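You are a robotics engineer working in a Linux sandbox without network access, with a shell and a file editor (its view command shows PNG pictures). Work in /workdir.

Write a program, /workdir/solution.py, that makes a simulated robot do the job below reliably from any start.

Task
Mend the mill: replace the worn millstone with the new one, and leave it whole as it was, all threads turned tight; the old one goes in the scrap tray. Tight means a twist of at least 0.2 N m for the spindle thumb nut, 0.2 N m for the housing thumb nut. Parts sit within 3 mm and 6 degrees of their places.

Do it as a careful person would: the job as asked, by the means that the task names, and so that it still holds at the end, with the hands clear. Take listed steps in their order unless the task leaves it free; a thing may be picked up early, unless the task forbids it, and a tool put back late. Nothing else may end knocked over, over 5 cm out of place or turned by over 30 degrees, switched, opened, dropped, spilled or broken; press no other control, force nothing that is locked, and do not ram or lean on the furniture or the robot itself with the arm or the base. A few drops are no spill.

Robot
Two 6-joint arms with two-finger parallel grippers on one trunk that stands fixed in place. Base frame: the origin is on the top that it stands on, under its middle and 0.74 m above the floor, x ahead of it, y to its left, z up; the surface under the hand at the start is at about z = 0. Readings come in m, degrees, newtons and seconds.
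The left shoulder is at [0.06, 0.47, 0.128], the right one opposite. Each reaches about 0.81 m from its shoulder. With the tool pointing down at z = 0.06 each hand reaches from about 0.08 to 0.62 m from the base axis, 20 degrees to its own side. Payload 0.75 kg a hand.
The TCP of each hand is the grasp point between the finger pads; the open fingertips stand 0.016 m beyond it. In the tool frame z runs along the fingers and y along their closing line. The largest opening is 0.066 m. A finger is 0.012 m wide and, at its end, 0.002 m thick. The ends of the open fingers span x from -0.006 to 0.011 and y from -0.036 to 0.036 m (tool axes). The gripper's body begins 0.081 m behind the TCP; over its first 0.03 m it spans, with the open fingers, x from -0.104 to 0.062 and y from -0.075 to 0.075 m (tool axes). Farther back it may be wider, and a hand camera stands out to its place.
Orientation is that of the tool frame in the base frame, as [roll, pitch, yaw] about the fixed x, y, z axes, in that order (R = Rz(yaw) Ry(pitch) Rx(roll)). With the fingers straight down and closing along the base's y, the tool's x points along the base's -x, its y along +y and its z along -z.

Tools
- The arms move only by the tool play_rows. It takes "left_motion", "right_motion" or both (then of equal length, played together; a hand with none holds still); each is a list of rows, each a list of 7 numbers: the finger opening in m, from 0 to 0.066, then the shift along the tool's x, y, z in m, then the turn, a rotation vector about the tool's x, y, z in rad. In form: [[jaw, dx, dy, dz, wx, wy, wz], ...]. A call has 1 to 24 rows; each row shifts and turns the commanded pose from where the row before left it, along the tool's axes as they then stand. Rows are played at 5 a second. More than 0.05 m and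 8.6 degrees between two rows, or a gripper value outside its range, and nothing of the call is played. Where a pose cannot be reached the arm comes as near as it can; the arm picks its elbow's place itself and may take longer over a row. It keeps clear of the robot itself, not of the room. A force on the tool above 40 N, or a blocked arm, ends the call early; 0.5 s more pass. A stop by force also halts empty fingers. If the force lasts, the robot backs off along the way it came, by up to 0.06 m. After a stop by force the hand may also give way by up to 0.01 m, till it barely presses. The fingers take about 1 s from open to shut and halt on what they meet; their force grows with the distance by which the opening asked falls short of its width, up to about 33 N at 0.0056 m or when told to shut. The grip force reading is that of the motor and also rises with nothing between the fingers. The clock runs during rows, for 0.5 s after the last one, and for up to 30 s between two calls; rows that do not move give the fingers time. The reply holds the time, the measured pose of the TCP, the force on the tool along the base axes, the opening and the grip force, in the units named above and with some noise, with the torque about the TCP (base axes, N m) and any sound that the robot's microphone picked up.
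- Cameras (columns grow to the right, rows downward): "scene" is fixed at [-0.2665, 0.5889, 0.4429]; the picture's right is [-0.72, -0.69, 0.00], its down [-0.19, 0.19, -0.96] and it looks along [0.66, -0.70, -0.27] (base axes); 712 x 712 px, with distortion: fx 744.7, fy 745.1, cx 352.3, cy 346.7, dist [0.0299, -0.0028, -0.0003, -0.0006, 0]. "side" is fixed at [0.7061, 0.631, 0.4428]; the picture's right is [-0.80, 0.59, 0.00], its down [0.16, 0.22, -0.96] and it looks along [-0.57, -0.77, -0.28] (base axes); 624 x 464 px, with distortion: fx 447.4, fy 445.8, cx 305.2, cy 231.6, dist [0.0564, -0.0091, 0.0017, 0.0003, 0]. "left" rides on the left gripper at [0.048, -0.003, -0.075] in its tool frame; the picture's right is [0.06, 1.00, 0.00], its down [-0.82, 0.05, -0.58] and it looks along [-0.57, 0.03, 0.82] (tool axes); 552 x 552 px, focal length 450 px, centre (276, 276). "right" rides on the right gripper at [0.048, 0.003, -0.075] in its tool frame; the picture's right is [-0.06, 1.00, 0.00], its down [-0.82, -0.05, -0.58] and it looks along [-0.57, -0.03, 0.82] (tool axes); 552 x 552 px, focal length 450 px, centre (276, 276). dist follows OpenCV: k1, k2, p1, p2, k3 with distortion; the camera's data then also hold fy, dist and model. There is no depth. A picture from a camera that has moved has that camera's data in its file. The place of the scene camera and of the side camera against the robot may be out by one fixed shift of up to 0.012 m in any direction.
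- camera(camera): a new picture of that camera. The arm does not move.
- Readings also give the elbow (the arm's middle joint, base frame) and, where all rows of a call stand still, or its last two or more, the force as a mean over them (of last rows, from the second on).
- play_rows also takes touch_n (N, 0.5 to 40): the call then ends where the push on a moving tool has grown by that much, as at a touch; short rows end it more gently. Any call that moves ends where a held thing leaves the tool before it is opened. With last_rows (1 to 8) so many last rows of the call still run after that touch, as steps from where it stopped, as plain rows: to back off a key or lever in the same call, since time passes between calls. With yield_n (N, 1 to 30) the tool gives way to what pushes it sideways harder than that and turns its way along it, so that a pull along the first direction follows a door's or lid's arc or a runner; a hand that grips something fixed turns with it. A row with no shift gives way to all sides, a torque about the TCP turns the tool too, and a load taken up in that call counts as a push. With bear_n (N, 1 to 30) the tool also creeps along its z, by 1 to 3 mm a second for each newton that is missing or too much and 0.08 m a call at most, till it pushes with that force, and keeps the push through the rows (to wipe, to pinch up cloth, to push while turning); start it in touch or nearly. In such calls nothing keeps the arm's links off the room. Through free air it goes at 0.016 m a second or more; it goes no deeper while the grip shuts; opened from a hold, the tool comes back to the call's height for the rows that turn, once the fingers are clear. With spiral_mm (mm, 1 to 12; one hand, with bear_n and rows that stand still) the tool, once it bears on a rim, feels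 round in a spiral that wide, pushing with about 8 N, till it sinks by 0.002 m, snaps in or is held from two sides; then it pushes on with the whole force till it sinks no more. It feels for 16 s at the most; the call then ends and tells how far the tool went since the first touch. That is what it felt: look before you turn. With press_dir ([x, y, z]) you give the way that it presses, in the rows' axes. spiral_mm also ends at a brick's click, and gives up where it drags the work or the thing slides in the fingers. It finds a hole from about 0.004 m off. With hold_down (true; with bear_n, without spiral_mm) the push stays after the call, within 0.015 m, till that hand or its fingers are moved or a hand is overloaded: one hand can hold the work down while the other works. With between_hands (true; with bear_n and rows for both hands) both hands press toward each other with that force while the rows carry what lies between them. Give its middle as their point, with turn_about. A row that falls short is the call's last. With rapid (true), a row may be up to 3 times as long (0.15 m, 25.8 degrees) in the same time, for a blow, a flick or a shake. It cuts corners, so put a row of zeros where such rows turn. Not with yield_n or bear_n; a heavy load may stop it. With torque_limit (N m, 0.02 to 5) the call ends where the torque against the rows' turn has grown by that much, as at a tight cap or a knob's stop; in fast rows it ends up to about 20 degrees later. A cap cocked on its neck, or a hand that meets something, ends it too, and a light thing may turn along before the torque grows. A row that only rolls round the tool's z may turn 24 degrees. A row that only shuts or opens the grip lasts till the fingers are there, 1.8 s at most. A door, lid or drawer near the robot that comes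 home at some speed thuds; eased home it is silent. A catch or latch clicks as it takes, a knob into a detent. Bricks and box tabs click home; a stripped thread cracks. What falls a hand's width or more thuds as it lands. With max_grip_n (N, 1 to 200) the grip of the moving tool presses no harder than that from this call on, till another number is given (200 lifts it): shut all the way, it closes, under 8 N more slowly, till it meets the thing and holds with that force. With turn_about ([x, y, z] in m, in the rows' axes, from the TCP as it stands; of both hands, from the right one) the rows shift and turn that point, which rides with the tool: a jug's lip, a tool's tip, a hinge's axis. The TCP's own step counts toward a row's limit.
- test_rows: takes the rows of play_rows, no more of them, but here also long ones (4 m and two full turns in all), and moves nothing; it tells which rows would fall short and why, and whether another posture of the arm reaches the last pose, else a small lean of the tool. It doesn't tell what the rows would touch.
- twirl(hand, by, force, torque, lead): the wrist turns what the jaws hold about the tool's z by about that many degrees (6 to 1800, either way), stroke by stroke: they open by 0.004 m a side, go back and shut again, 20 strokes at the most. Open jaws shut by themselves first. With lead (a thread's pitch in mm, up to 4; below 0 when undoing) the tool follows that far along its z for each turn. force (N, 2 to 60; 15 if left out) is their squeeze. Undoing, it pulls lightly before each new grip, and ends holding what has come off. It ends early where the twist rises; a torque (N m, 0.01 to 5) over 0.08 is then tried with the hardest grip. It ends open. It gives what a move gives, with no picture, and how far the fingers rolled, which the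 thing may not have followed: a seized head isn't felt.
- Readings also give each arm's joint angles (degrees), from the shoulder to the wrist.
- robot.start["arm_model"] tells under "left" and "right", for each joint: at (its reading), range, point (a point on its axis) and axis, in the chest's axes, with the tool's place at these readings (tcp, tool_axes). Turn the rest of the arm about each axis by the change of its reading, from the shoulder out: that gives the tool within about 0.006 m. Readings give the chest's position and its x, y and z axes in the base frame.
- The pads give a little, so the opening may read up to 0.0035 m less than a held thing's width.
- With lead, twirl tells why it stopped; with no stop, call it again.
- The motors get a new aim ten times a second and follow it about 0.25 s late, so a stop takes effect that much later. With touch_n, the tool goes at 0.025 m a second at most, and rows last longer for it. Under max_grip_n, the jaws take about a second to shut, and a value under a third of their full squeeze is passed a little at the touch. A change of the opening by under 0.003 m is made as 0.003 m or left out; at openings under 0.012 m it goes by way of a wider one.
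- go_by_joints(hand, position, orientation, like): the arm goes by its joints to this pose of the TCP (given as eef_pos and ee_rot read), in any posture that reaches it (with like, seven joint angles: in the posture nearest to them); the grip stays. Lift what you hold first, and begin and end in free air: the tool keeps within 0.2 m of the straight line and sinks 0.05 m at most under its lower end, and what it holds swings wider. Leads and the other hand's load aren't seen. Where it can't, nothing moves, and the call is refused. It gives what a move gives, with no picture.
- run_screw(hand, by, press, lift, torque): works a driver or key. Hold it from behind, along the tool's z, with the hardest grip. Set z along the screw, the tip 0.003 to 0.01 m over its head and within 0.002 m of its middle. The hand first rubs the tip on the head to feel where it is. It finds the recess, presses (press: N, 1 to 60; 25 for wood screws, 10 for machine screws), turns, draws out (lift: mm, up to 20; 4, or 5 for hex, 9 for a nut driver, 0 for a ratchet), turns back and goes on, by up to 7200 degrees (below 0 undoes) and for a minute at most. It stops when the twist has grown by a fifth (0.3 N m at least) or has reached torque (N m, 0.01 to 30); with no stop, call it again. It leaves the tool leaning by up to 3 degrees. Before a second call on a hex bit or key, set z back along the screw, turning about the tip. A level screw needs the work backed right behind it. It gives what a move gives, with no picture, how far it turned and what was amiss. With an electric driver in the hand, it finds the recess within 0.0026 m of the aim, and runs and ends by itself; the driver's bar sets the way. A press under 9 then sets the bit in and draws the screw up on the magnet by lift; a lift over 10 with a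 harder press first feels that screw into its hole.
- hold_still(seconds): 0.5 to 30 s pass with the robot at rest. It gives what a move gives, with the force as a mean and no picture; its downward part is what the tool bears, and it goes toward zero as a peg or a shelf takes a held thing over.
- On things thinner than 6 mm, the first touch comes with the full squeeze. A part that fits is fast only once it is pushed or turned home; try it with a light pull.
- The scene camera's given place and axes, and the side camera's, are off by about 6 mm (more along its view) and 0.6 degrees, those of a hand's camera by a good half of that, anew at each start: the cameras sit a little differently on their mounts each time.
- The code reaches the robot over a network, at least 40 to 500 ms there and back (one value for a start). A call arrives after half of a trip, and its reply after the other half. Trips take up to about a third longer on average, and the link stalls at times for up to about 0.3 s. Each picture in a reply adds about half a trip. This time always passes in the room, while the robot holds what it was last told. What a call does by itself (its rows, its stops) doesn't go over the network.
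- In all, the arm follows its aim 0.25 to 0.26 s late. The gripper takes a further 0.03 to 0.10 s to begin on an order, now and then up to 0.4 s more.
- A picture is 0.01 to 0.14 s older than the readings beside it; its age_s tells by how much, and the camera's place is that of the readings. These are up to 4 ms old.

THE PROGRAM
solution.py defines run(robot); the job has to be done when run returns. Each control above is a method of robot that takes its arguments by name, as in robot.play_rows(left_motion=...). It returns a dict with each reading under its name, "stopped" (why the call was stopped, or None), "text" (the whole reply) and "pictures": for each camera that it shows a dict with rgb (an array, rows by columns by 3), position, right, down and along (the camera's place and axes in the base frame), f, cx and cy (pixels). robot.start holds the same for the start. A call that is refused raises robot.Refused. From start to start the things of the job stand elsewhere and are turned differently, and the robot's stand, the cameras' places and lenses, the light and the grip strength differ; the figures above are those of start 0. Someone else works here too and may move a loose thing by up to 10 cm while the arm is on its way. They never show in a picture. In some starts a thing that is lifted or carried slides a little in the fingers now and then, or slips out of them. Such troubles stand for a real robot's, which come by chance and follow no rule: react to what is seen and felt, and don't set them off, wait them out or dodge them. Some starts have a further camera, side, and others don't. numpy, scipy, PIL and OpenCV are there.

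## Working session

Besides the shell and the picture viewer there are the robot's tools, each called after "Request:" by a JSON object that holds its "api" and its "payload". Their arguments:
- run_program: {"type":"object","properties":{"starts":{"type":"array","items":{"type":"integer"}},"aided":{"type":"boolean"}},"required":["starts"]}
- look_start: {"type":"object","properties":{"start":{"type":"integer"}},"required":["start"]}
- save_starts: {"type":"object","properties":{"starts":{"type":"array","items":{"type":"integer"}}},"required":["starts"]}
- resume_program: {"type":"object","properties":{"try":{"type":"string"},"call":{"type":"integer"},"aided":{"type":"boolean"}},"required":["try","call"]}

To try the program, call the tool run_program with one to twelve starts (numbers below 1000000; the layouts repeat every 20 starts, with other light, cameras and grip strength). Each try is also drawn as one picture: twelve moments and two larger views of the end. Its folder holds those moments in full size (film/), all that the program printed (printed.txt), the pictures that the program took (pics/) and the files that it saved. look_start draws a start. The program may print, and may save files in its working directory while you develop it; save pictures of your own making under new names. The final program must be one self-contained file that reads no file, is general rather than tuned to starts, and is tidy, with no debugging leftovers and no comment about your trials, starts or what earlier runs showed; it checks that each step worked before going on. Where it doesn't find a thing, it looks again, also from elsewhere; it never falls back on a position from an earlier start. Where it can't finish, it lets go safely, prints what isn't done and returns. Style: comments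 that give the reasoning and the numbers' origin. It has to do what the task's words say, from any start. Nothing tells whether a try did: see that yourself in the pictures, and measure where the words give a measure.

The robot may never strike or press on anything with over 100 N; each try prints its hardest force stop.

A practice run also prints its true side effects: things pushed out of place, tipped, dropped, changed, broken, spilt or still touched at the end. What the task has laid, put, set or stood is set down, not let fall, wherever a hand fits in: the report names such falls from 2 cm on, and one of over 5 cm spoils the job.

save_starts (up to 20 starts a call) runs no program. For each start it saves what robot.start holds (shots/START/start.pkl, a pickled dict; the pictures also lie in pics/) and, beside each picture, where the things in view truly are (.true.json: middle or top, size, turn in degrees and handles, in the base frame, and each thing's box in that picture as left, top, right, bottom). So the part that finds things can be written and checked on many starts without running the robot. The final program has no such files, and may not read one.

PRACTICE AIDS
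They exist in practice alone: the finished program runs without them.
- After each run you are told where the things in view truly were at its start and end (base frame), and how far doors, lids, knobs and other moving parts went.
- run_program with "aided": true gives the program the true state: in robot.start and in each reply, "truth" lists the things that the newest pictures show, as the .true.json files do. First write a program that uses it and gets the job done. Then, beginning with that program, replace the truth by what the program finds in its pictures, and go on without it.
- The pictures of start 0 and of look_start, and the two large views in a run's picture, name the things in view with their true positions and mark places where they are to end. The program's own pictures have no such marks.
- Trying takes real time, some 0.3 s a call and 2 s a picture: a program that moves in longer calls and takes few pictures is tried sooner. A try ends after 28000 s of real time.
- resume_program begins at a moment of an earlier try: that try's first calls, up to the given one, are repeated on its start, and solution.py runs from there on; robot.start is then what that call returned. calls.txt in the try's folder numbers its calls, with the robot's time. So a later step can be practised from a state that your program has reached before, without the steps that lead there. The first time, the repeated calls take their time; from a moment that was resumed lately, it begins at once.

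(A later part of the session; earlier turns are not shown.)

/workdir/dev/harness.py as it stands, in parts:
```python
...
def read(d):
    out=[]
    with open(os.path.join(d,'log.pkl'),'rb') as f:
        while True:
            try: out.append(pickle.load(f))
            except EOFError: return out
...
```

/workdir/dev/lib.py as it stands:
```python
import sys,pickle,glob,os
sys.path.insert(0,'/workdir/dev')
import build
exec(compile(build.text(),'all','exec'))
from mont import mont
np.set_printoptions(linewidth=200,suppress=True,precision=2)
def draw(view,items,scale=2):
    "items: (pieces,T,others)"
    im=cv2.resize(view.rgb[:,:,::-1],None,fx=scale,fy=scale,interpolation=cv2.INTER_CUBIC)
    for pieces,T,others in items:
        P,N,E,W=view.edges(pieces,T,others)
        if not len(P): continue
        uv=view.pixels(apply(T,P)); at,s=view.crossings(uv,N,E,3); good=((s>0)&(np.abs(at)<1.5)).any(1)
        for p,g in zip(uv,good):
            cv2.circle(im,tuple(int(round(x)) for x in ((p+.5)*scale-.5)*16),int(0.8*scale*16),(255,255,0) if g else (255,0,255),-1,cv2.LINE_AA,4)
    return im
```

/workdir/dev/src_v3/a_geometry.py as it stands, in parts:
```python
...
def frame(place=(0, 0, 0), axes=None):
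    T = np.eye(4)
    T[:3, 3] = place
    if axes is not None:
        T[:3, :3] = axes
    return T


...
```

```bash
cd /workdir/dev && export OMP_NUM_THREADS=1 && cat t20.py && cat xd.py && cat data.py && cat t23.py
```

```text
from lib import *
import time,harness,multiprocessing
cv2.setNumThreads(1)
def pics(d,maxn=40):
    out=[]; 
    with open(d+'/log.pkl','rb') as f:
        while True:
            try: n,tag,o=pickle.load(f)
            except EOFError: break
            if n>maxn: break
            if tag=='start': start=o; last=dict(o)
            if tag=='play_rows': last.update(o[1])
            if tag=='camera': out.append((n,o[0]['camera'],{**last,'pictures':o[1]['pictures']}))
    return start,out
def one(d):
    start,P=pics(d); 
    class R: pass
    R.start=start; txt=[]
    for h in('left','right'):
        a=Arm(R,h); c0=a.mount; s=f'{a.camera_share:.2f} {np.round(gap(a.camera,c0)[:3]*1e3,1)}'
        for n,hh,r in P:
            if hh==h and r[h+'_opening']>0.06 and n<15 and s.count('|')<2:
                a.note(r); v=View(r['pictures'][h]); a.camera_share=0; t0=time.time(); a.find_fingers(v); sh=a.camera_share; e=gap(a.camera,c0)
                s+=f' | {n} {sh:.2f} {np.round(e[:3]*1e3,1)}'
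        txt.append(f"{os.path.basename(d)} {h[0]} {s} [0]")
    return '\n'.join(txt)
if __name__=='__main__':
    runs=sorted(d for x in sys.argv[1:] for d in glob.glob('/workdir/runs/'+x+'*'))
    with multiprocessing.Pool(2) as P:
        for r in P.imap(one,runs): print(r,flush=True)
import sys,traceback
sys.path.insert(0,'/workdir/dev')
import harness
RB=[None]; STEP=[0]; RESUME=None
def say(*a): RB[0].say(*a)
_print=print
def print(*a): _print(*a); say('PRINT',*a)
def err(T,U):
    d=gap(T,U); return np.r_[d[:3]*1e3,np.degrees(d[3:])]
def tr(key): return [(t['centre'],t.get('yaw'),t.get('tilt')) for t in RB[0].truth or [] if key and key in t['name'] and 'centre' in t] or ''
TN={'funnel':'funnel','left housing nut':'housing thumb','right housing nut':'housing thumb','housing':'stone housing','spindle nut':'spindle','worn stone':'worn','new stone':'new','scrap tray':'tray'}
def hook(cls,name,after):
    f=getattr(cls,name)
    def g(self,*a,**k):
        before=self.pose if cls is Arm else None
        r=f(self,*a,**k); after(self,before,r,*a,**k); return r
    setattr(cls,name,g)
def _go(a,before,r,*G,**k):
    extra=''
    if a.held is not None and a.held.seat is not None:
        d=err(a.pose@a.held.pose,a.held.seat)
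        if np.abs(d[:2]).max()<12: extra=f'vs seat {np.round(d[:3],1)}'
    say('go',a.hand[0],np.round(G[-1][:3,3]*1e3),'err',np.round(err(a.pose,G[-1]),1),'F',a.reply[a.hand+'_contact_force'],a.opening,'T' if k.get('touch_n') else 'L' if k.get('loaded') else '',extra,r[:60])
def _roll(a,before,r,to,*_,**k):
    p=a.pose; say('roll',a.hand[0],to,'->',round(a.rolled,1),np.round(p[:3,3]*1e3,1),'F',a.reply[a.hand+'_contact_force'],'M',a.reply[a.hand+'_moment'][2],a.opening,a.reply[a.hand+'_finger_force'],r[:60])
def _grip(a,before,r,o): say('grip',a.hand[0],o,r,a.reply[a.hand+'_finger_force'],np.round(err(a.pose,before),1))
hook(Arm,'go',_go); hook(Arm,'roll',_roll); hook(Arm,'grip',_grip); hook(Arm,'torque',lambda a,b,r: say('torque',round(r,3)))
FITS=[]
_fit=View.fit
def fit(v,*a,**k):
    r=_fit(v,*a,**k); FITS.append(r); return r
View.fit=fit
hook(Bench,'sight_held',lambda B,_,r,*a: setattr(B,'_held',r))
_look=Bench.look
def look(B,a,*args,**k):
    p=a.pose; g=a.held.pose if a.held else None; t=a.held; FITS.clear()
    try: v=_look(B,a,*args,**k)
    finally: B.step=STEP[0]; RB[0].state('bench',B)
    say('look',a.hand[0],v.mill,round(FITS[-1][2],2),FITS[-1][3],np.round(err(a.pose,p),1),*((t.name,round(B._held,2),np.round(err(t.pose,g),1),'at',np.round(t.place[:3,3]*1e3,1),'tilt',np.round(np.degrees(t.place[:2,2]),1),tr(TN[t.name])) if t and t.pose is not None else ()))
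    return v
Bench.look=look
QUIET=[0]
def _sight(B,_,r,view,thing,*a,**k):
    if not QUIET[0]: say('sight',thing.name,np.round(r[0][:3,3]*1e3,1),round(np.degrees(heading(r[0])),1),round(r[1],2),tr(TN[thing.name]))
hook(Bench,'sight',_sight)
_search=Bench.search
def search(B,view,t):
    QUIET[0]=1; _search(B,view,t); QUIET[0]=0
    say('search',t.name,None if t.pose is None else np.round(np.r_[t.pose[:3,3]*1e3,np.degrees(heading(t.pose)),np.degrees(tilt(t.pose))],1),tr(TN[t.name]))
Bench.search=search
hook(Bench,'search_mill',lambda B,_,r,a,v: (say('search_mill',r is not None,round(a.camera_share,2),np.round(inv(a.stand)[:3,3]*1e3,1),np.round([f[2] for f in FITS[-6:]],2)),RB[0].state('bench',B)))
hook(Job,'sits',lambda B,_,r,a,t: say('sits',t.name,r,round(FITS[-1][2],2),np.round(err(a.pose@a.camera@FITS[-1][0],t.seat),1),tr(TN[t.name])))
hook(Job,'tighten',lambda B,_,r,a,t: say('TIGHTEN',t.name,round(r,3)))
hook(Job,'choose_grip',lambda B,_,r,t,g: say('choose',t.name,r[0].hand,round(np.degrees(r[1])),r[2]))
_attempt=Job.attempt
def attempt(B,step,*things):
    names=[s[1:] for s in Job_steps(B)]; STEP[0]=names.index((step,*things)) if (step,*things) in names else 99
    say('STEP',STEP[0],step.__name__,[t.name for t in things]); return _attempt(B,step,*things)
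Job.attempt=attempt; Job_steps=Job.steps
def glob_one(run):
    import glob; return glob.glob('/workdir/runs/'+run+'*')[0]
def restore(run,n,R):
    O=harness.load(run,n,R); B=Job.__new__(Job)
    class Fake: start=harness.read(glob_one('005_start0'))[0][2]
    Job.__init__(B,Fake); B.robot=R
    for k,v in O.__dict__.items():
        if isinstance(v,(np.ndarray,float,int,set)): setattr(B,k,v)
    m={id(o):t for o,t in zip(O.things,B.things)}
    for a,o in zip(B.arms,O.arms):
        a.__dict__.update(o.__dict__); a.held=m.get(id(o.held))
    for o in O.things:
        t=m[id(o)]; t.pose,t.seated=o.pose,o.seated; t.holder=B.arms[O.arms.index(o.holder)] if o.holder else None
        for k in('taken','tight','last'):
            if hasattr(o,k): setattr(t,k,getattr(o,k))
    return B
_run=run
def run(robot):
    R=RB[0]=harness.Rob(robot,globals())
    try:
        if RESUME:
            B=restore(*RESUME[:2],R); Job.steps=lambda s: Job_steps(s)[B.step:B.step+RESUME[2]]; Job.__init__=lambda s,r: s.__dict__.update(B.__dict__)
        _run(R)
    except Exception: traceback.print_exc(); say(traceback.format_exc())
"Recorded pictures with the program's state and the truth."
from lib import *
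import harness,multiprocessing,time
cv2.setNumThreads(1)
harness.G.update(globals())
TN={'funnel':'mill funnel','left housing nut':'housing thumb nut','right housing nut':'housing thumb nut','housing':'stone housing','spindle nut':'spindle thumb nut','worn stone':'worn millstone','new stone':'new millstone','scrap tray':'scrap tray'}
def find(run): return glob.glob('/workdir/runs/'+run+'*')[0]
def runs(*pre): return sorted(os.path.basename(d) for x in pre for d in glob.glob('/workdir/runs/'+x+'*'))
class Fake: start=None
def bench(st,start):
    "The recorded state in the present classes."
    O=harness.loads(st); Fake.start=start
    ff=Arm.find_fingers; Arm.find_fingers=lambda *a:0; B=Job(Fake); Arm.find_fingers=ff
    B.board=O.board
    for t,o in zip(B.things,O.things):
        t.pose,t.seated,t.taken,t.last=o.pose,o.seated,o.taken,o.last; t.holder=B.arms[O.arms.index(o.holder)] if o.holder else None
    for a,o in zip(B.arms,O.arms):
        a.__dict__.update(o.__dict__); a.held=B.things[O.things.index(o.held)] if o.held else None
    return B
def shots(run,want=None):
    "yields n,B,view,truth (name -> list of (centre in the mill's frame, yaw, tilt, box))"
    pic=None; M=None
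    with open(find(run)+'/log.pkl','rb') as f:
        while True:
            try: n,tag,o=pickle.load(f)
            except EOFError: return
            if tag=='start':
                start=o; y=[t['centre'][1] for t in o.get('truth',[]) if 'funnel' in t['name'] and 'centre' in t]; M=np.array([0.315,y[0] if y else 0,0])
                if len(o['pictures'])<3: start=pickle.load(open('/workdir/shots/0/start.pkl','rb'))
            if tag=='camera': pic=(n,o[0]['camera'],o[1])
            if tag=='bench' and pic:
                n,h,r=pic; pic=None
                if want and n not in want: continue
                B=bench(o,start); a=B.arms[h=='right']; v=View(r['pictures'][h]); v.arm=a; v.world=inv(a.pose@a.camera); v.mill=True; T={}
                for t in r.get('truth',[]):
                    if 'centre' in t: T.setdefault(t['name'],[]).append((np.array(t['centre'])-M,np.radians(t.get('yaw',0)+90),t.get('tilt',0)))
                yield n,B,v,T
def true_pose(t,T):
    c=T.get(TN[t.name],[])
    if not c: return None
    ref=(t.pose if t.pose is not None else t.last)[:3,3]
    p,yaw,tl=min(c,key=lambda x:norm(x[0]-ref))
    return frame(p-(0,0,t.height/2))@spin(yaw) if tl<3 else None
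def pmap(f,xs):
    with multiprocessing.Pool(2) as P: return list(P.imap(f,xs))
"sight at the true pose, and search, for every lying thing in every recorded picture"
from data import *
def one(run):
    out=[]
    for n,B,v,T in shots(run):
        high=v.arm.pose[2,3]>0.24
        for t in B.things:
            if t.holder or t.seated or (NAMES and t.name.split()[0] not in NAMES): continue
            g=true_pose(t,T)
            if g is not None and ('housing nut' in t.name) and t.pose is not None and norm((g-t.pose)[:3,3])>0.03: g=None
            if g is not None and g[2,3]>0.03: continue
            vis=0
            if g is not None:
                Tc=v.world@g; o=B.around(v.arm,t)+[(p,v.world) for p in B.mill(t)]
                vis=len(v.edges(t.pieces,Tc,o)[0])/max(len(v.edges(t.pieces,Tc,())[0]),1)*v.inside(v.pixels(apply(Tc,t.points))).mean()
            if vis>0.7 and norm((v.world@g)[:3,3])<0.45:
                P,sh=B.sight(v,t,frame((0.004,-0.003,0))@g); out.append(('sight',run,n,t.name,round(sh,2),round(norm((P-g)[:3,3])*1e3,1),round(norm((v.world@g)[:3,3])*1e3),round(vis,2)))
            if high and not v.arm.held and n<SEARCH:
                keep=t.pose,t.last; t.pose=None; t.last=np.eye(4); t0=time.time(); B.search(v,t); P=t.pose; t.pose,t.last=keep
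                e=None if P is None else 999 if g is None else round(norm((P-g)[:3,3])*1e3+(0 if t.round else abs(np.degrees(wrap(heading(P)-heading(g),np.pi)))),1)
                out.append(('search',run,n,t.name,e,round(vis,2),0 if g is None else round(norm((v.world@g)[:3,3])*1e3),round(time.time()-t0,1)))
    return out
if __name__=='__main__':
    SEARCH=int(sys.argv[1]); NAMES=[x for x in sys.argv[2].split(',') if x]
    R=sum(pmap(one,[r for r in runs(*sys.argv[3:]) if r[-2:] not in('55','65','63')]),[]); pickle.dump(R,open('t23.pkl','wb'))
    for nm in sorted({r[3] for r in R}):
        S=[r for r in R if r[0]=='sight' and r[3]==nm]
        if S: print(nm,len(S),'share pct',np.percentile([r[4] for r in S],[0,5,25,50]),'err',np.percentile([r[5] for r in S],[50,95,100]),[(r[1][2:3]+r[1][-3:],r[2],float(r[4]),r[6]) for r in sorted(S,key=lambda r:r[4])[:3]])
        S=[r for r in R if r[0]=='search' and r[3]==nm]
        if S: print('   search',len(S),'visible',sum(r[5]>0.9 and r[6]<420 for r in S),'missed',[(r[1][-2:],r[2]) for r in S if r[4] is None and r[5]>0.9 and r[6]<420][:12],'false',[(r[1][-2:],r[2],float(r[4]),float(r[5])) for r in S if r[4] and r[4]>10][:12],'time',max(r[7] for r in S))
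```

```bash
cd /workdir/dev && cat build.py mock.py replay.py sum.sh; ls /workdir; ls /workdir/tries 2>/dev/null | head -60
```

```text
import glob,sys
def text(): return ''.join(open(f).read() for f in sorted(glob.glob('/workdir/src/*.py')))
if __name__=='__main__':
    t=text()
    for f in sys.argv[1:]: t+='\n\n'+open(f).read()
    open('/workdir/solution.py','w').write(t.rstrip()+'\n')
    compile(t,'solution.py','exec')
"Ideal kinematics, crude contacts and all-knowing eyes: catches bugs in planning and flow. usage: mock.py starts"
from lib import *
import json,time
FRICTION[:]=0; SOFTNESS[:]=0
class World:
    Refused=RuntimeError
    def __init__(s,n,seed=None):
        s.start=pickle.load(open(f'/workdir/shots/{n}/start.pkl','rb')); th={}
        for f in glob.glob(f'/workdir/shots/{n}/pics/*.true.json'):
            d=json.load(open(f))
            for t in (d if isinstance(d,list) else d.get('things',[])): th[t['name']]=t
        tray=[v for k,v in th.items() if 'tray' in k][0]['centre']; s.M=frame((0.315,tray[1]+0.23,0))
        s.T=Bench(s); T=s.T; T.board=np.eye(4); T.new.leave(inv(s.M)@frame((*th['new millstone']['centre'][:2],BOARD))); T.tray.leave(frame((0.07,-0.23,BOARD)))
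        for a in T.arms: a.base=inv(s.M); a.cmd=a.read; a.thing=None
        s.turns={t.name:6. for t in T.things if t.rest}; s.calls=0; s.t=0; s.worst=1; s.rng=np.random.default_rng(seed); s.slip=0
    def camera(s,camera): s.calls+=1
    def play_rows(s,torque_limit=None,touch_n=None,**k):
        (key,rows),=k.items(); a=s.T.arms[key[0]=='r']; s.calls+=1; s.t+=0.7+0.2*len(rows); stopped=None; M=0; assert len(rows)<=24
        for r in rows:
            assert norm(r[1:4])<=0.05 and (norm(r[4:])<=0.15 or (norm(r[1:6])==0 and abs(r[6])<=0.4189)),r
            a.cmd=a.cmd@nudge(np.array(r[1:])); q=a.chain.inverse(a.cmd,a.q); a.q=q
            assert np.abs(gap(a.chain.forward(q)[0],a.cmd)).max()<1e-3 and (q>a.chain.limits[:,0]).all() and (q<a.chain.limits[:,1]).all(),('reach',np.degrees(q))
            t=a.thing; P=a.pose
            if t and r[0]>t.width:
                t.leave(P@t.pose); a.thing=None
                if t.seat is not None and norm((t.pose-t.seat)[:3,3])<0.01 : t.seated=True; t.pose=t.seat
                t=None
            if not t:
                a.opening=r[0]
                for u in s.T.things[:-1]:
                    if u.holder is None and r[0]<u.width and abs(norm((P-u.pose)[:2,3])-u.hold[0])<0.004 and abs(P[2,3]-u.pose[2,3]-u.hold[1])<0.009:
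                        z=raised(u.pose,u.rest*(1-s.turns[u.name]/6)) if u.rest and u.seated else u.pose
                        a.thing=t=u; a.opening=u.width-0.001; u.pose=inv(P)@z; u.holder=a; u.seated=False
            if t:
                p=(P@t.pose)[:3,3]; on=norm(p[:2]-t.seat[:2,3])<0.003; low=t.seat[2,3]+t.rest if on else s.T.level(p); dz=max(0,low-p[2])
                if t.rest and on and (s.turns[t.name]>0 or p[2]<low+0.001):
                    s.turns[t.name]=max(0,s.turns[t.name]+r[6]/2/np.pi); M=max(0,s.turns[t.name]-6)*20
                    if s.turns[t.name]>0: dz=t.seat[2,3]+t.rest*(1-s.turns[t.name]/6)-p[2]; dz=0 if abs(r[6])>0.01 else dz
                    if abs(r[6])>0.01: t.pose=inv(P)@raised(t.seat,t.rest*(1-s.turns[t.name]/6)); dz=0
                    if torque_limit and M>torque_limit: stopped='torque'; s.turns[t.name]=6
                a.q=a.chain.inverse(raised(a.cmd,dz),q)
            pts=apply(a.pose,hand_points(a.opening)); c=min(s.T.clearance(pts,t or (s.T.funnel if abs(norm((a.pose-s.T.funnel.place)[:2,3])-0.0485)<0.004 else None)),pts[:,2].min()-BOARD)
            if t and not on and p[2]>low+0.03: c=min(c,s.T.clearance(apply(t.place,t.points)))
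            if c<0.0005 and c<s.worst: s.worst=c; print('   close',round(c*1e3,1),a.hand,a.pose[:3,3],t and t.name)
            if t and not on and p[2]>low+0.03 and s.rng.random()<s.slip:
                x=p[:2]+s.rng.normal(0,0.03,2); U=frame((*x,s.T.level(x)))@spin(s.rng.uniform(-3,3))
                if s.T.clearance(apply(raised(U,0.002),t.points))>0.001: t.leave(U); a.thing=None; a.opening=0; stopped='the held thing left the tool'
            if stopped: break
        F=a.chain.forward(a.q)[0]; h=a.hand; j=np.zeros(7); j[JOINTS]=np.degrees(a.q)
        if stopped: a.cmd=F
        return {h+'_eef_pos':F[:3,3],h+'_ee_rot':Rotation.from_matrix(F[:3,:3]).as_euler('xyz',degrees=True),h+'_joint angles':j,h+'_opening':a.opening,h+'_moment':np.array([0,0,M]),'stopped':stopped}
def true(B,t): return B.robot.T.things[B.things.index(t)]
class V:
    f=450;centre=np.array([276,276]);size=np.array([552,552]);pixels=View.pixels;inside=View.inside
def picture(B,a): B.robot.camera(a.hand); return V()
def search_mill(B,a,v):
    m=inv(B.robot.M)@inv(a.stand); a.base=inv(B.robot.M); return m
def sight(B,v,t,g,reach=0): u=true(B,t); return (u.pose.copy(),0.9) if norm((u.place-g)[:3,3])<0.012 else (g,0)
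def search(B,v,t):
    u=true(B,t)
    if v.inside(v.pixels(apply(v.world@u.pose,u.points))).all(): t.leave(u.pose.copy())
def sight_held(B,a,v): a.held.pose=true(B,a.held).pose; return 0.9
Bench.picture=picture; Bench.search_mill=search_mill; Bench.sight_mill=lambda *a:True; Bench.sight=sight; Bench.search=search; Bench.sight_held=sight_held; Job.sits=lambda B,a,t: true(B,t).seated
_fp=Job.free_place; _cg=Job.choose_grip; LOG=[]
def fp(B,a): g=_fp(B,a); LOG.append(f'{a.held.name[:9]}@{g[0,3]:.2f},{g[1,3]:.2f}'+('' if a.held.round else f'/{np.degrees(heading(g)):.0f}')); return g
def cg(B,t,g):
    r=_cg(B,t,g); off=np.degrees(wrap(r[1]-(r[0].bearing(t.pose[:3,3]) if t.round else heading(t.pose))))
    if r[2] or abs(off)>1: LOG.append(f'[{t.name} {r[0].hand[0]} {off:.0f} {r[2]}]')
    return r
_st=Job.stroke
def st(B,a,n,*x,**k):
    try: return _st(B,a,n,*x,**k)
    except Trouble: print(a.pose,true(B,n).place,B.robot.turns); raise
Job.stroke=st
Job.free_place=fp; Job.choose_grip=cg
if __name__=='__main__':
  for x in sys.argv[1:]:
    n=int(x); W=World(n%20,n); t0=time.time(); LOG.clear(); W.slip=0.01*(n>=20)
    run(W); print(n,W.calls,round(W.t),round(time.time()-t0),[t.name for t in W.T.things if not t.seated],{k:round(v,2) for k,v in W.turns.items()},*LOG)
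"Replays the pictures of recorded runs through the present mill filter. usage: replay.py [-v] [-n last] runs"
from lib import *
import harness,re,multiprocessing
cv2.setNumThreads(1)
harness.G.update(globals())
def err(T,U):
    d=gap(T,U); return np.r_[d[:3]*1e3,np.degrees(d[3:])]
FITS=[]; _fit=View.fit
def fit(v,*a,**k): r=_fit(v,*a,**k); FITS.append(r); return r
View.fit=fit
def adopt(B,O):
    for t,o in zip(B.things,O.things):
        t.pose,t.seated,t.taken,t.last=o.pose,o.seated,o.taken,o.last; t.holder=B.arms[O.arms.index(o.holder)] if o.holder else None
    for a,o in zip(B.arms,O.arms): a.held=B.things[O.things.index(o.held)] if o.held else None
def play(run,last=999):
    d=glob.glob('/workdir/runs/'+run+'*')[0]; L=harness.read(d); txt=open(d+'/log.txt').read()
    searches={int(x) for x in re.findall(r'\[(\d+) \S+ \S+ search_mill',txt)}
    class R:
        start=L[0][2]
        def camera(camera): return R.pic
    B=Job(R); h=None
    for n,tag,o in L:
        if n>last: break
        if tag=='play_rows':
            for a in B.arms:
                if a.hand+'_motion' in o[0]: a.note(o[1])
        if tag=='camera': h=o[0]['camera']; R.pic=o[1]
        if tag=='bench' and h:
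            O=harness.loads(o); adopt(B,O); a=B.arms[h=='right']; h=None; v=B.picture(a); FITS.clear()
            if not a.sees_mill: a.sees_mill=B.search_mill(a,v) is not None; yield n,B,a,v,'search',a.sees_mill,np.zeros(6),O; continue
            p=a.pose; ok=B.sight_mill(a,v); v.world,v.arm=inv(a.pose@a.camera),a
            yield n,B,a,v,'look',ok,err(a.pose,p),O
def one(run):
    out=[]; E=[]; miss=[]; loose=[]; sh=[]
    for n,B,a,v,kind,ok,e,O in play(run,LAST):
        f=FITS[-1] if kind=='search' and FITS else FITS[0] if FITS else (0,0,0,0)
        if V or (n>20 and kind=='look' and ((ok and max(x[2] for x in FITS[-3:])<0.62) or np.abs(e/(1.5,1.5,2,.6,.6,.6)).max()>1)): out.append(f'{n} {a.hand[0]} {kind} {ok} {a.held and a.held.name} {np.round(a.pose[:3,3]*1e3)} {[(round(float(x[2]),2),int(x[3])) for x in FITS[-3:]]} {np.round(e,1)} vs old {np.round(err(a.pose,O.arms[a.hand=="right"].pose),1)}')
        if kind=='look' and ok and n>20 and norm(a.pose[:2,3])<0.1: E.append(e)
        if ok: sh.append(max(x[2] for x in FITS[-3:]))
        if not ok and (kind=='search' or f[3]>40): miss.append(n)
    E=np.array(E).reshape(-1,6)
    out.append(f'{run} rms {np.sqrt((E**2).mean(0))} max {np.abs(E).max(0) if len(E) else 0} lowest shares {np.sort(sh)[:3]} missed {miss}')
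    return '\n'.join(out)
if __name__=='__main__':
    args=sys.argv[1:]; V='-v' in args; LAST=999
    if V: args.remove('-v')
    if '-n' in args: i=args.index('-n'); LAST=int(args[i+1]); del args[i:i+2]
    runs=sorted(os.path.basename(d) for x in args for d in glob.glob('/workdir/runs/'+x+'*'))
    with multiprocessing.Pool(2) as P:
        for r in P.imap(one,runs): print(r,flush=True)
#!/bin/bash
# usage: sum.sh 011
for d in /workdir/runs/$1_start*; do echo "== $(basename $d) $(tail -1 $d/log.txt | cut -c1-22)"; grep 'PRINT\|TIGHTEN\|sits\|left the tool\|sound\|hear\|PECKS' $d/log.txt | sed 's/\[(\[.*//; s/ r[0-9]*\]/]/' | cut -c1-${2:-150}; done
dev
pics
runs
shots
solution.py
src
start0
```

```bash
cd /workdir/dev && export OMP_NUM_THREADS=1 && time python3 t20.py 011_ 012_ 2>&1 | cut -c1-150
```

```text
011_start40 l 0.87 [0.1 0.9 3.3] | 2 0.99 [0.  0.7 3.3] | 4 0.91 [0.1 0.7 3.4] [0]
011_start40 r 0.99 [-3.   1.6  1.8] | 11 0.96 [-3.1  1.7  1.7] | 13 0.87 [-2.9  1.9  1.8] [0]
011_start41 l 0.89 [ 0.2 -0.9  1.4] | 2 0.93 [ 0.1 -0.9  1.3] | 4 0.91 [ 0.1 -0.9  1.3] [0]
011_start41 r 0.94 [ 0.9 -1.  -4.5] | 11 0.89 [ 1.  -1.3 -5. ] | 13 0.86 [ 1.1 -1.1 -4.8] [0]
011_start43 l 0.92 [-1.1  0.3  2.1] | 2 0.99 [-1.1  0.3  2.1] | 4 0.88 [-0.9  0.1  2. ] [0]
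011_start43 r 0.91 [-2.3 -1.8 -1. ] | 13 0.95 [-2.  -1.7 -1. ] [0]
011_start44 l 0.84 [-4.2  1.6  1.8] | 3 0.98 [-4.3  1.7  1.4] | 5 0.84 [-4.3  1.5  1.2] [0]
011_start44 r 0.97 [-0.4  3.3  0.9] | 12 0.97 [-0.5  3.3  0.9] | 14 0.82 [-0.4  3.4  0.8] [0]
011_start45 l 0.83 [ 4.   2.4 -3.7] | 2 0.93 [ 4.1  2.7 -4.5] | 4 0.87 [ 4.1  2.4 -4.6] [0]
011_start45 r 0.95 [-2.6 -1.4  2.7] | 11 0.96 [-2.7 -1.6  2. ] | 13 0.91 [-2.4 -1.6  2. ] [0]
011_start46 l 0.87 [-1.5  1.1  4.6] | 2 0.99 [-1.7  1.   4.6] | 4 0.93 [-1.8  1.1  4.3] [0]
011_start46 r 0.92 [-7.3  1.7  1.4] | 11 0.95 [-7.2  1.6  1.1] | 13 0.89 [-7.1  1.7  1.2] [0]
011_start47 l 0.87 [ 2.8 -0.6 -0. ] | 2 0.99 [ 2.7 -0.4 -0.6] | 4 0.89 [ 2.8 -0.5 -0.8] [0]
011_start47 r 0.98 [ 0.5 -3.4  3.6] | 11 0.95 [ 0.5 -3.5  3.3] | 13 0.92 [ 0.6 -3.3  3.3] [0]
011_start48 l 0.91 [-0.8 -1.8  1. ] | 2 0.98 [-0.7 -1.2  0.6] | 4 0.89 [-0.6 -1.7  0.8] [0]
011_start48 r 1.00 [1.6 0.4 3.6] | 11 0.98 [1.5 0.2 3.3] | 13 0.89 [1.7 0.2 3.3] [0]
011_start50 l 0.85 [1.4 0.5 0.9] | 2 0.96 [1.2 0.8 0.4] | 4 0.86 [1.4 0.5 0.3] [0]
011_start50 r 0.99 [-2.8  3.5  2.1] | 11 0.96 [-2.8  3.4  2. ] | 13 0.83 [-2.7  3.4  2. ] [0]
011_start51 l 0.90 [0.2 0.3 3.3] | 2 0.92 [0.2 0.4 3.5] | 4 0.93 [0.3 0.1 3.4] [0]
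011_start51 r 0.97 [-1.  -1.6  4.4] | 11 0.98 [-1.1 -1.8  4.2] | 13 0.95 [-1.1 -1.8  4.2] [0]
011_start52 l 0.85 [ 0.3 -0.9 -3.3] | 2 0.94 [ 0.2 -0.8 -3.3] | 4 0.86 [ 0.3 -1.  -3.2] [0]
011_start52 r 0.98 [ 0.2 -3.2 -0.4] | 11 0.96 [ 0.2 -3.7 -0.8] | 13 0.84 [ 0.4 -3.6 -0.8] [0]
011_start53 l 0.88 [ 2.1 -0.5 -0. ] | 2 0.93 [ 2.2 -0.5  0. ] | 4 0.90 [ 2.2 -0.3 -0.2] [0]
011_start53 r 0.88 [-3.   3.1 -0.1] | 11 0.91 [-3.   3.1 -0.3] | 13 0.88 [-3.   3.3 -0.2] [0]
012_start54 l 0.88 [2.5 1.6 2. ] | 2 0.96 [2.5 1.9 2. ] | 4 0.89 [2.7 1.6 2. ] [0]
012_start54 r 0.98 [0.  3.3 2.4] | 11 0.97 [0. 3. 2.] | 13 0.94 [0.2 3.4 2.1] [0]
012_start55 l 0.86 [ 1.7  0.2 -2.6] | 3 0.96 [ 1.9  0.6 -2.8] | 5 0.88 [ 1.9  0.4 -3. ] [0]
012_start55 r 0.92 [ 6.3 -2.6 -5.5] | 12 0.93 [ 6.3 -2.7 -5.8] | 14 0.86 [ 6.4 -2.8 -5.7] [0]
012_start56 l 0.88 [-2.1  1.5  4.3] | 2 0.98 [-2.   1.5  4.1] | 4 0.91 [-2.   1.4  4.2] [0]
012_start56 r 0.97 [-1.1 -1.5  1.6] | 11 0.94 [-1.3 -1.4  1.1] | 13 0.95 [-1.2 -1.4  0.9] [0]
012_start57 l 0.91 [ 0.2 -3.7  3. ] | 2 0.98 [ 0.1 -3.5  3. ] | 4 0.90 [ 0.2 -3.7  3.1] [0]
012_start57 r 0.95 [1.8 1.7 0.4] | 11 0.93 [ 1.7  1.  -0.3] | 13 0.90 [ 1.9  1.3 -0.3] [0]
012_start58 l 0.86 [ 0.2 -0.1 -2.4] | 2 0.92 [ 0.2  0.5 -2.2] | 4 0.90 [ 0.3 -0.1 -2.2] [0]
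012_start58 r 0.97 [-1.1  2.8  0.6] | 11 0.97 [-1.1  2.5  0.1] | 13 0.90 [-1.   2.7  0.1] [0]
012_start59 l 0.88 [1.1 4.  0.3] | 2 0.99 [1.  4.2 0.4] | 4 0.90 [1.1 4.2 0.3] [0]
012_start59 r 1.00 [-4.3 -2.8  2.1] | 11 0.97 [-4.2 -2.9  1.8] | 13 0.90 [-4.1 -2.8  1.9] [0]
012_start60 l 0.85 [-3.3  0.  14.4] | 2 0.95 [ 2.6 -0.1 -4.3] | 4 0.86 [ 2.7 -0.3 -4.4] [0]
012_start60 r 1.00 [ 3.2 -0.5 -0.3] | 11 0.98 [ 3.2 -0.8 -0.6] | 13 0.89 [ 3.4 -0.9 -0.5] [0]
012_start61 l 0.90 [2.8 0.4 2.7] | 2 0.95 [2.7 0.8 2.7] | 4 0.90 [2.8 0.5 2.6] [0]
012_start61 r 0.97 [-0.  -1.   1.7] | 11 0.97 [-0.1 -1.4  1.1] | 13 0.90 [ 0.1 -1.2  1.2] [0]
012_start62 l 0.86 [ 2.7  2.6 -0.9] | 2 1.00 [ 2.6  2.8 -1.1] | 4 0.86 [ 2.6  2.6 -1.2] [0]
012_start62 r 0.95 [1.4 0.5 0.4] | 11 0.97 [1.4 0.4 0.1] | 13 0.84 [1.5 0.4 0.1] [0]
012_start63 l 0.91 [-3.6 -1.9  4.9] | 2 0.99 [-3.6 -1.8  4.8] | 4 0.87 [-3.5 -2.1  4.8] [0]
012_start63 r 0.98 [-4.8 -1.8  7. ] | 11 0.98 [-4.7 -1.9  7. ] | 13 0.91 [-4.6 -1.8  7.1] [0]
012_start64 l 0.89 [-2.   1.4  3.6] | 2 0.99 [-1.8  1.5  3.7] | 4 0.85 [-1.9  1.5  3.5] [0]
012_start64 r 0.97 [-0.4 -1.3  0.5] | 11 0.94 [-0.4 -1.7 -0.2] | 13 0.89 [-0.2 -1.5 -0.1] [0]
012_start65 l 0.85 [-3.7  4.3  4.3] | 2 0.97 [-3.7  4.4  3.4] | 4 0.97 [-3.7  4.3  3.5] [0]
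012_start65 r 0.93 [ 8.2 -0.1 -7. ] | 11 0.85 [ 8.3 -0.2 -6.9] | 13 0.78 [ 4.6 -2.7  1. ] [0]
real	0m45.619s
user	1m25.039s
sys	0m3.575s
```

```bash
cd /workdir/dev && export OMP_NUM_THREADS=1 && time python3 mock.py 0 2 21 2>&1 | cut -c1-400; df -h /workdir | tail -1; du -sh /workdir/runs
```

```text
   close 0.0 left [-0.03  0.39  0.03] None
   close 0.0 right [ 0.13 -0.39  0.03] None
   close -1.7 left [-0.05  0.32  0.03] None
The mill is mended.
0 398 770 26 ['worn stone', 'scrap tray'] {'left housing nut': 6.02, 'right housing nut': 6.02, 'spindle nut': 6.02} funnel@0.10,0.38 left hous@-0.03,0.39 right hou@0.13,-0.39 housing@-0.00,0.19/-90 spindle n@-0.05,0.32 [worn stone r 0 0.3]
   close 0.0 left [0.13 0.39 0.03] None
   close -1.7 right [ 0.07 -0.35  0.03] None
The mill is mended.
2 396 767 27 ['worn stone', 'scrap tray'] {'left housing nut': 6.02, 'right housing nut': 6.02, 'spindle nut': 6.02} [funnel r -25 0] funnel@-0.04,-0.38 left hous@0.13,0.39 right hou@0.13,-0.39 housing@-0.09,-0.21/0 spindle n@0.07,-0.35 [new stone l 0 0.3]
Trouble: the funnel slipped out of the fingers.
   close 0.0 left [-0.03  0.39  0.03] None
   close 0.0 right [ 0.13 -0.39  0.03] None
   close -1.7 left [0.01 0.33 0.03] None
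Trouble: the worn stone slipped out of the fingers.
Trouble: the new stone slipped out of the fingers.
   close -2.1 left [-0.18  0.17  0.03] None
   close -4.8 left [-0.18  0.17  0.03] None
   close -7.4 left [-0.18  0.17  0.02] None
   close -8.9 left [-0.18  0.17  0.02] None
   close -9.7 left [-0.18  0.17  0.02] None
   close -10.0 left [-0.18  0.17  0.02] None
The mill is mended.
21 470 874 29 ['worn stone', 'scrap tray'] {'left housing nut': 6.02, 'right housing nut': 6.02, 'spindle nut': 6.02} funnel@0.10,0.38 left hous@-0.03,0.39 right hou@0.13,-0.39 housing@0.04,0.19/-90 spindle n@0.01,0.33 [worn stone r 0 0.3] [worn stone r 0 0.15]
/dev/vda        252G  6.5G   75G   8% /
4.9G	/workdir/runs
real	1m25.684s
user	1m23.380s
sys	0m2.589s
```

```bash
cd /workdir && python3 - <<'E'
p='src/a_geometry.py'; s=open(p).read()
s='''"""Mends the mill: takes it apart, changes the millstone, and puts it together again.

The fixed cameras are too coarse for fits with a millimetre of play, and the arms' readings are
degrees out. So the program fits the outlines of the mill and its parts in the hand cameras'
pictures, learns each arm's errors from these fits, and moves in the mill's own frame. Each step
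checks its result; after any trouble the bench is looked over and the step is done again.
"""
'''+s
open(p,'w').write(s)
E
cp -r src dev/src_v4 && python3 dev/build.py && wc -l solution.py
```

```text
1383 solution.py
```

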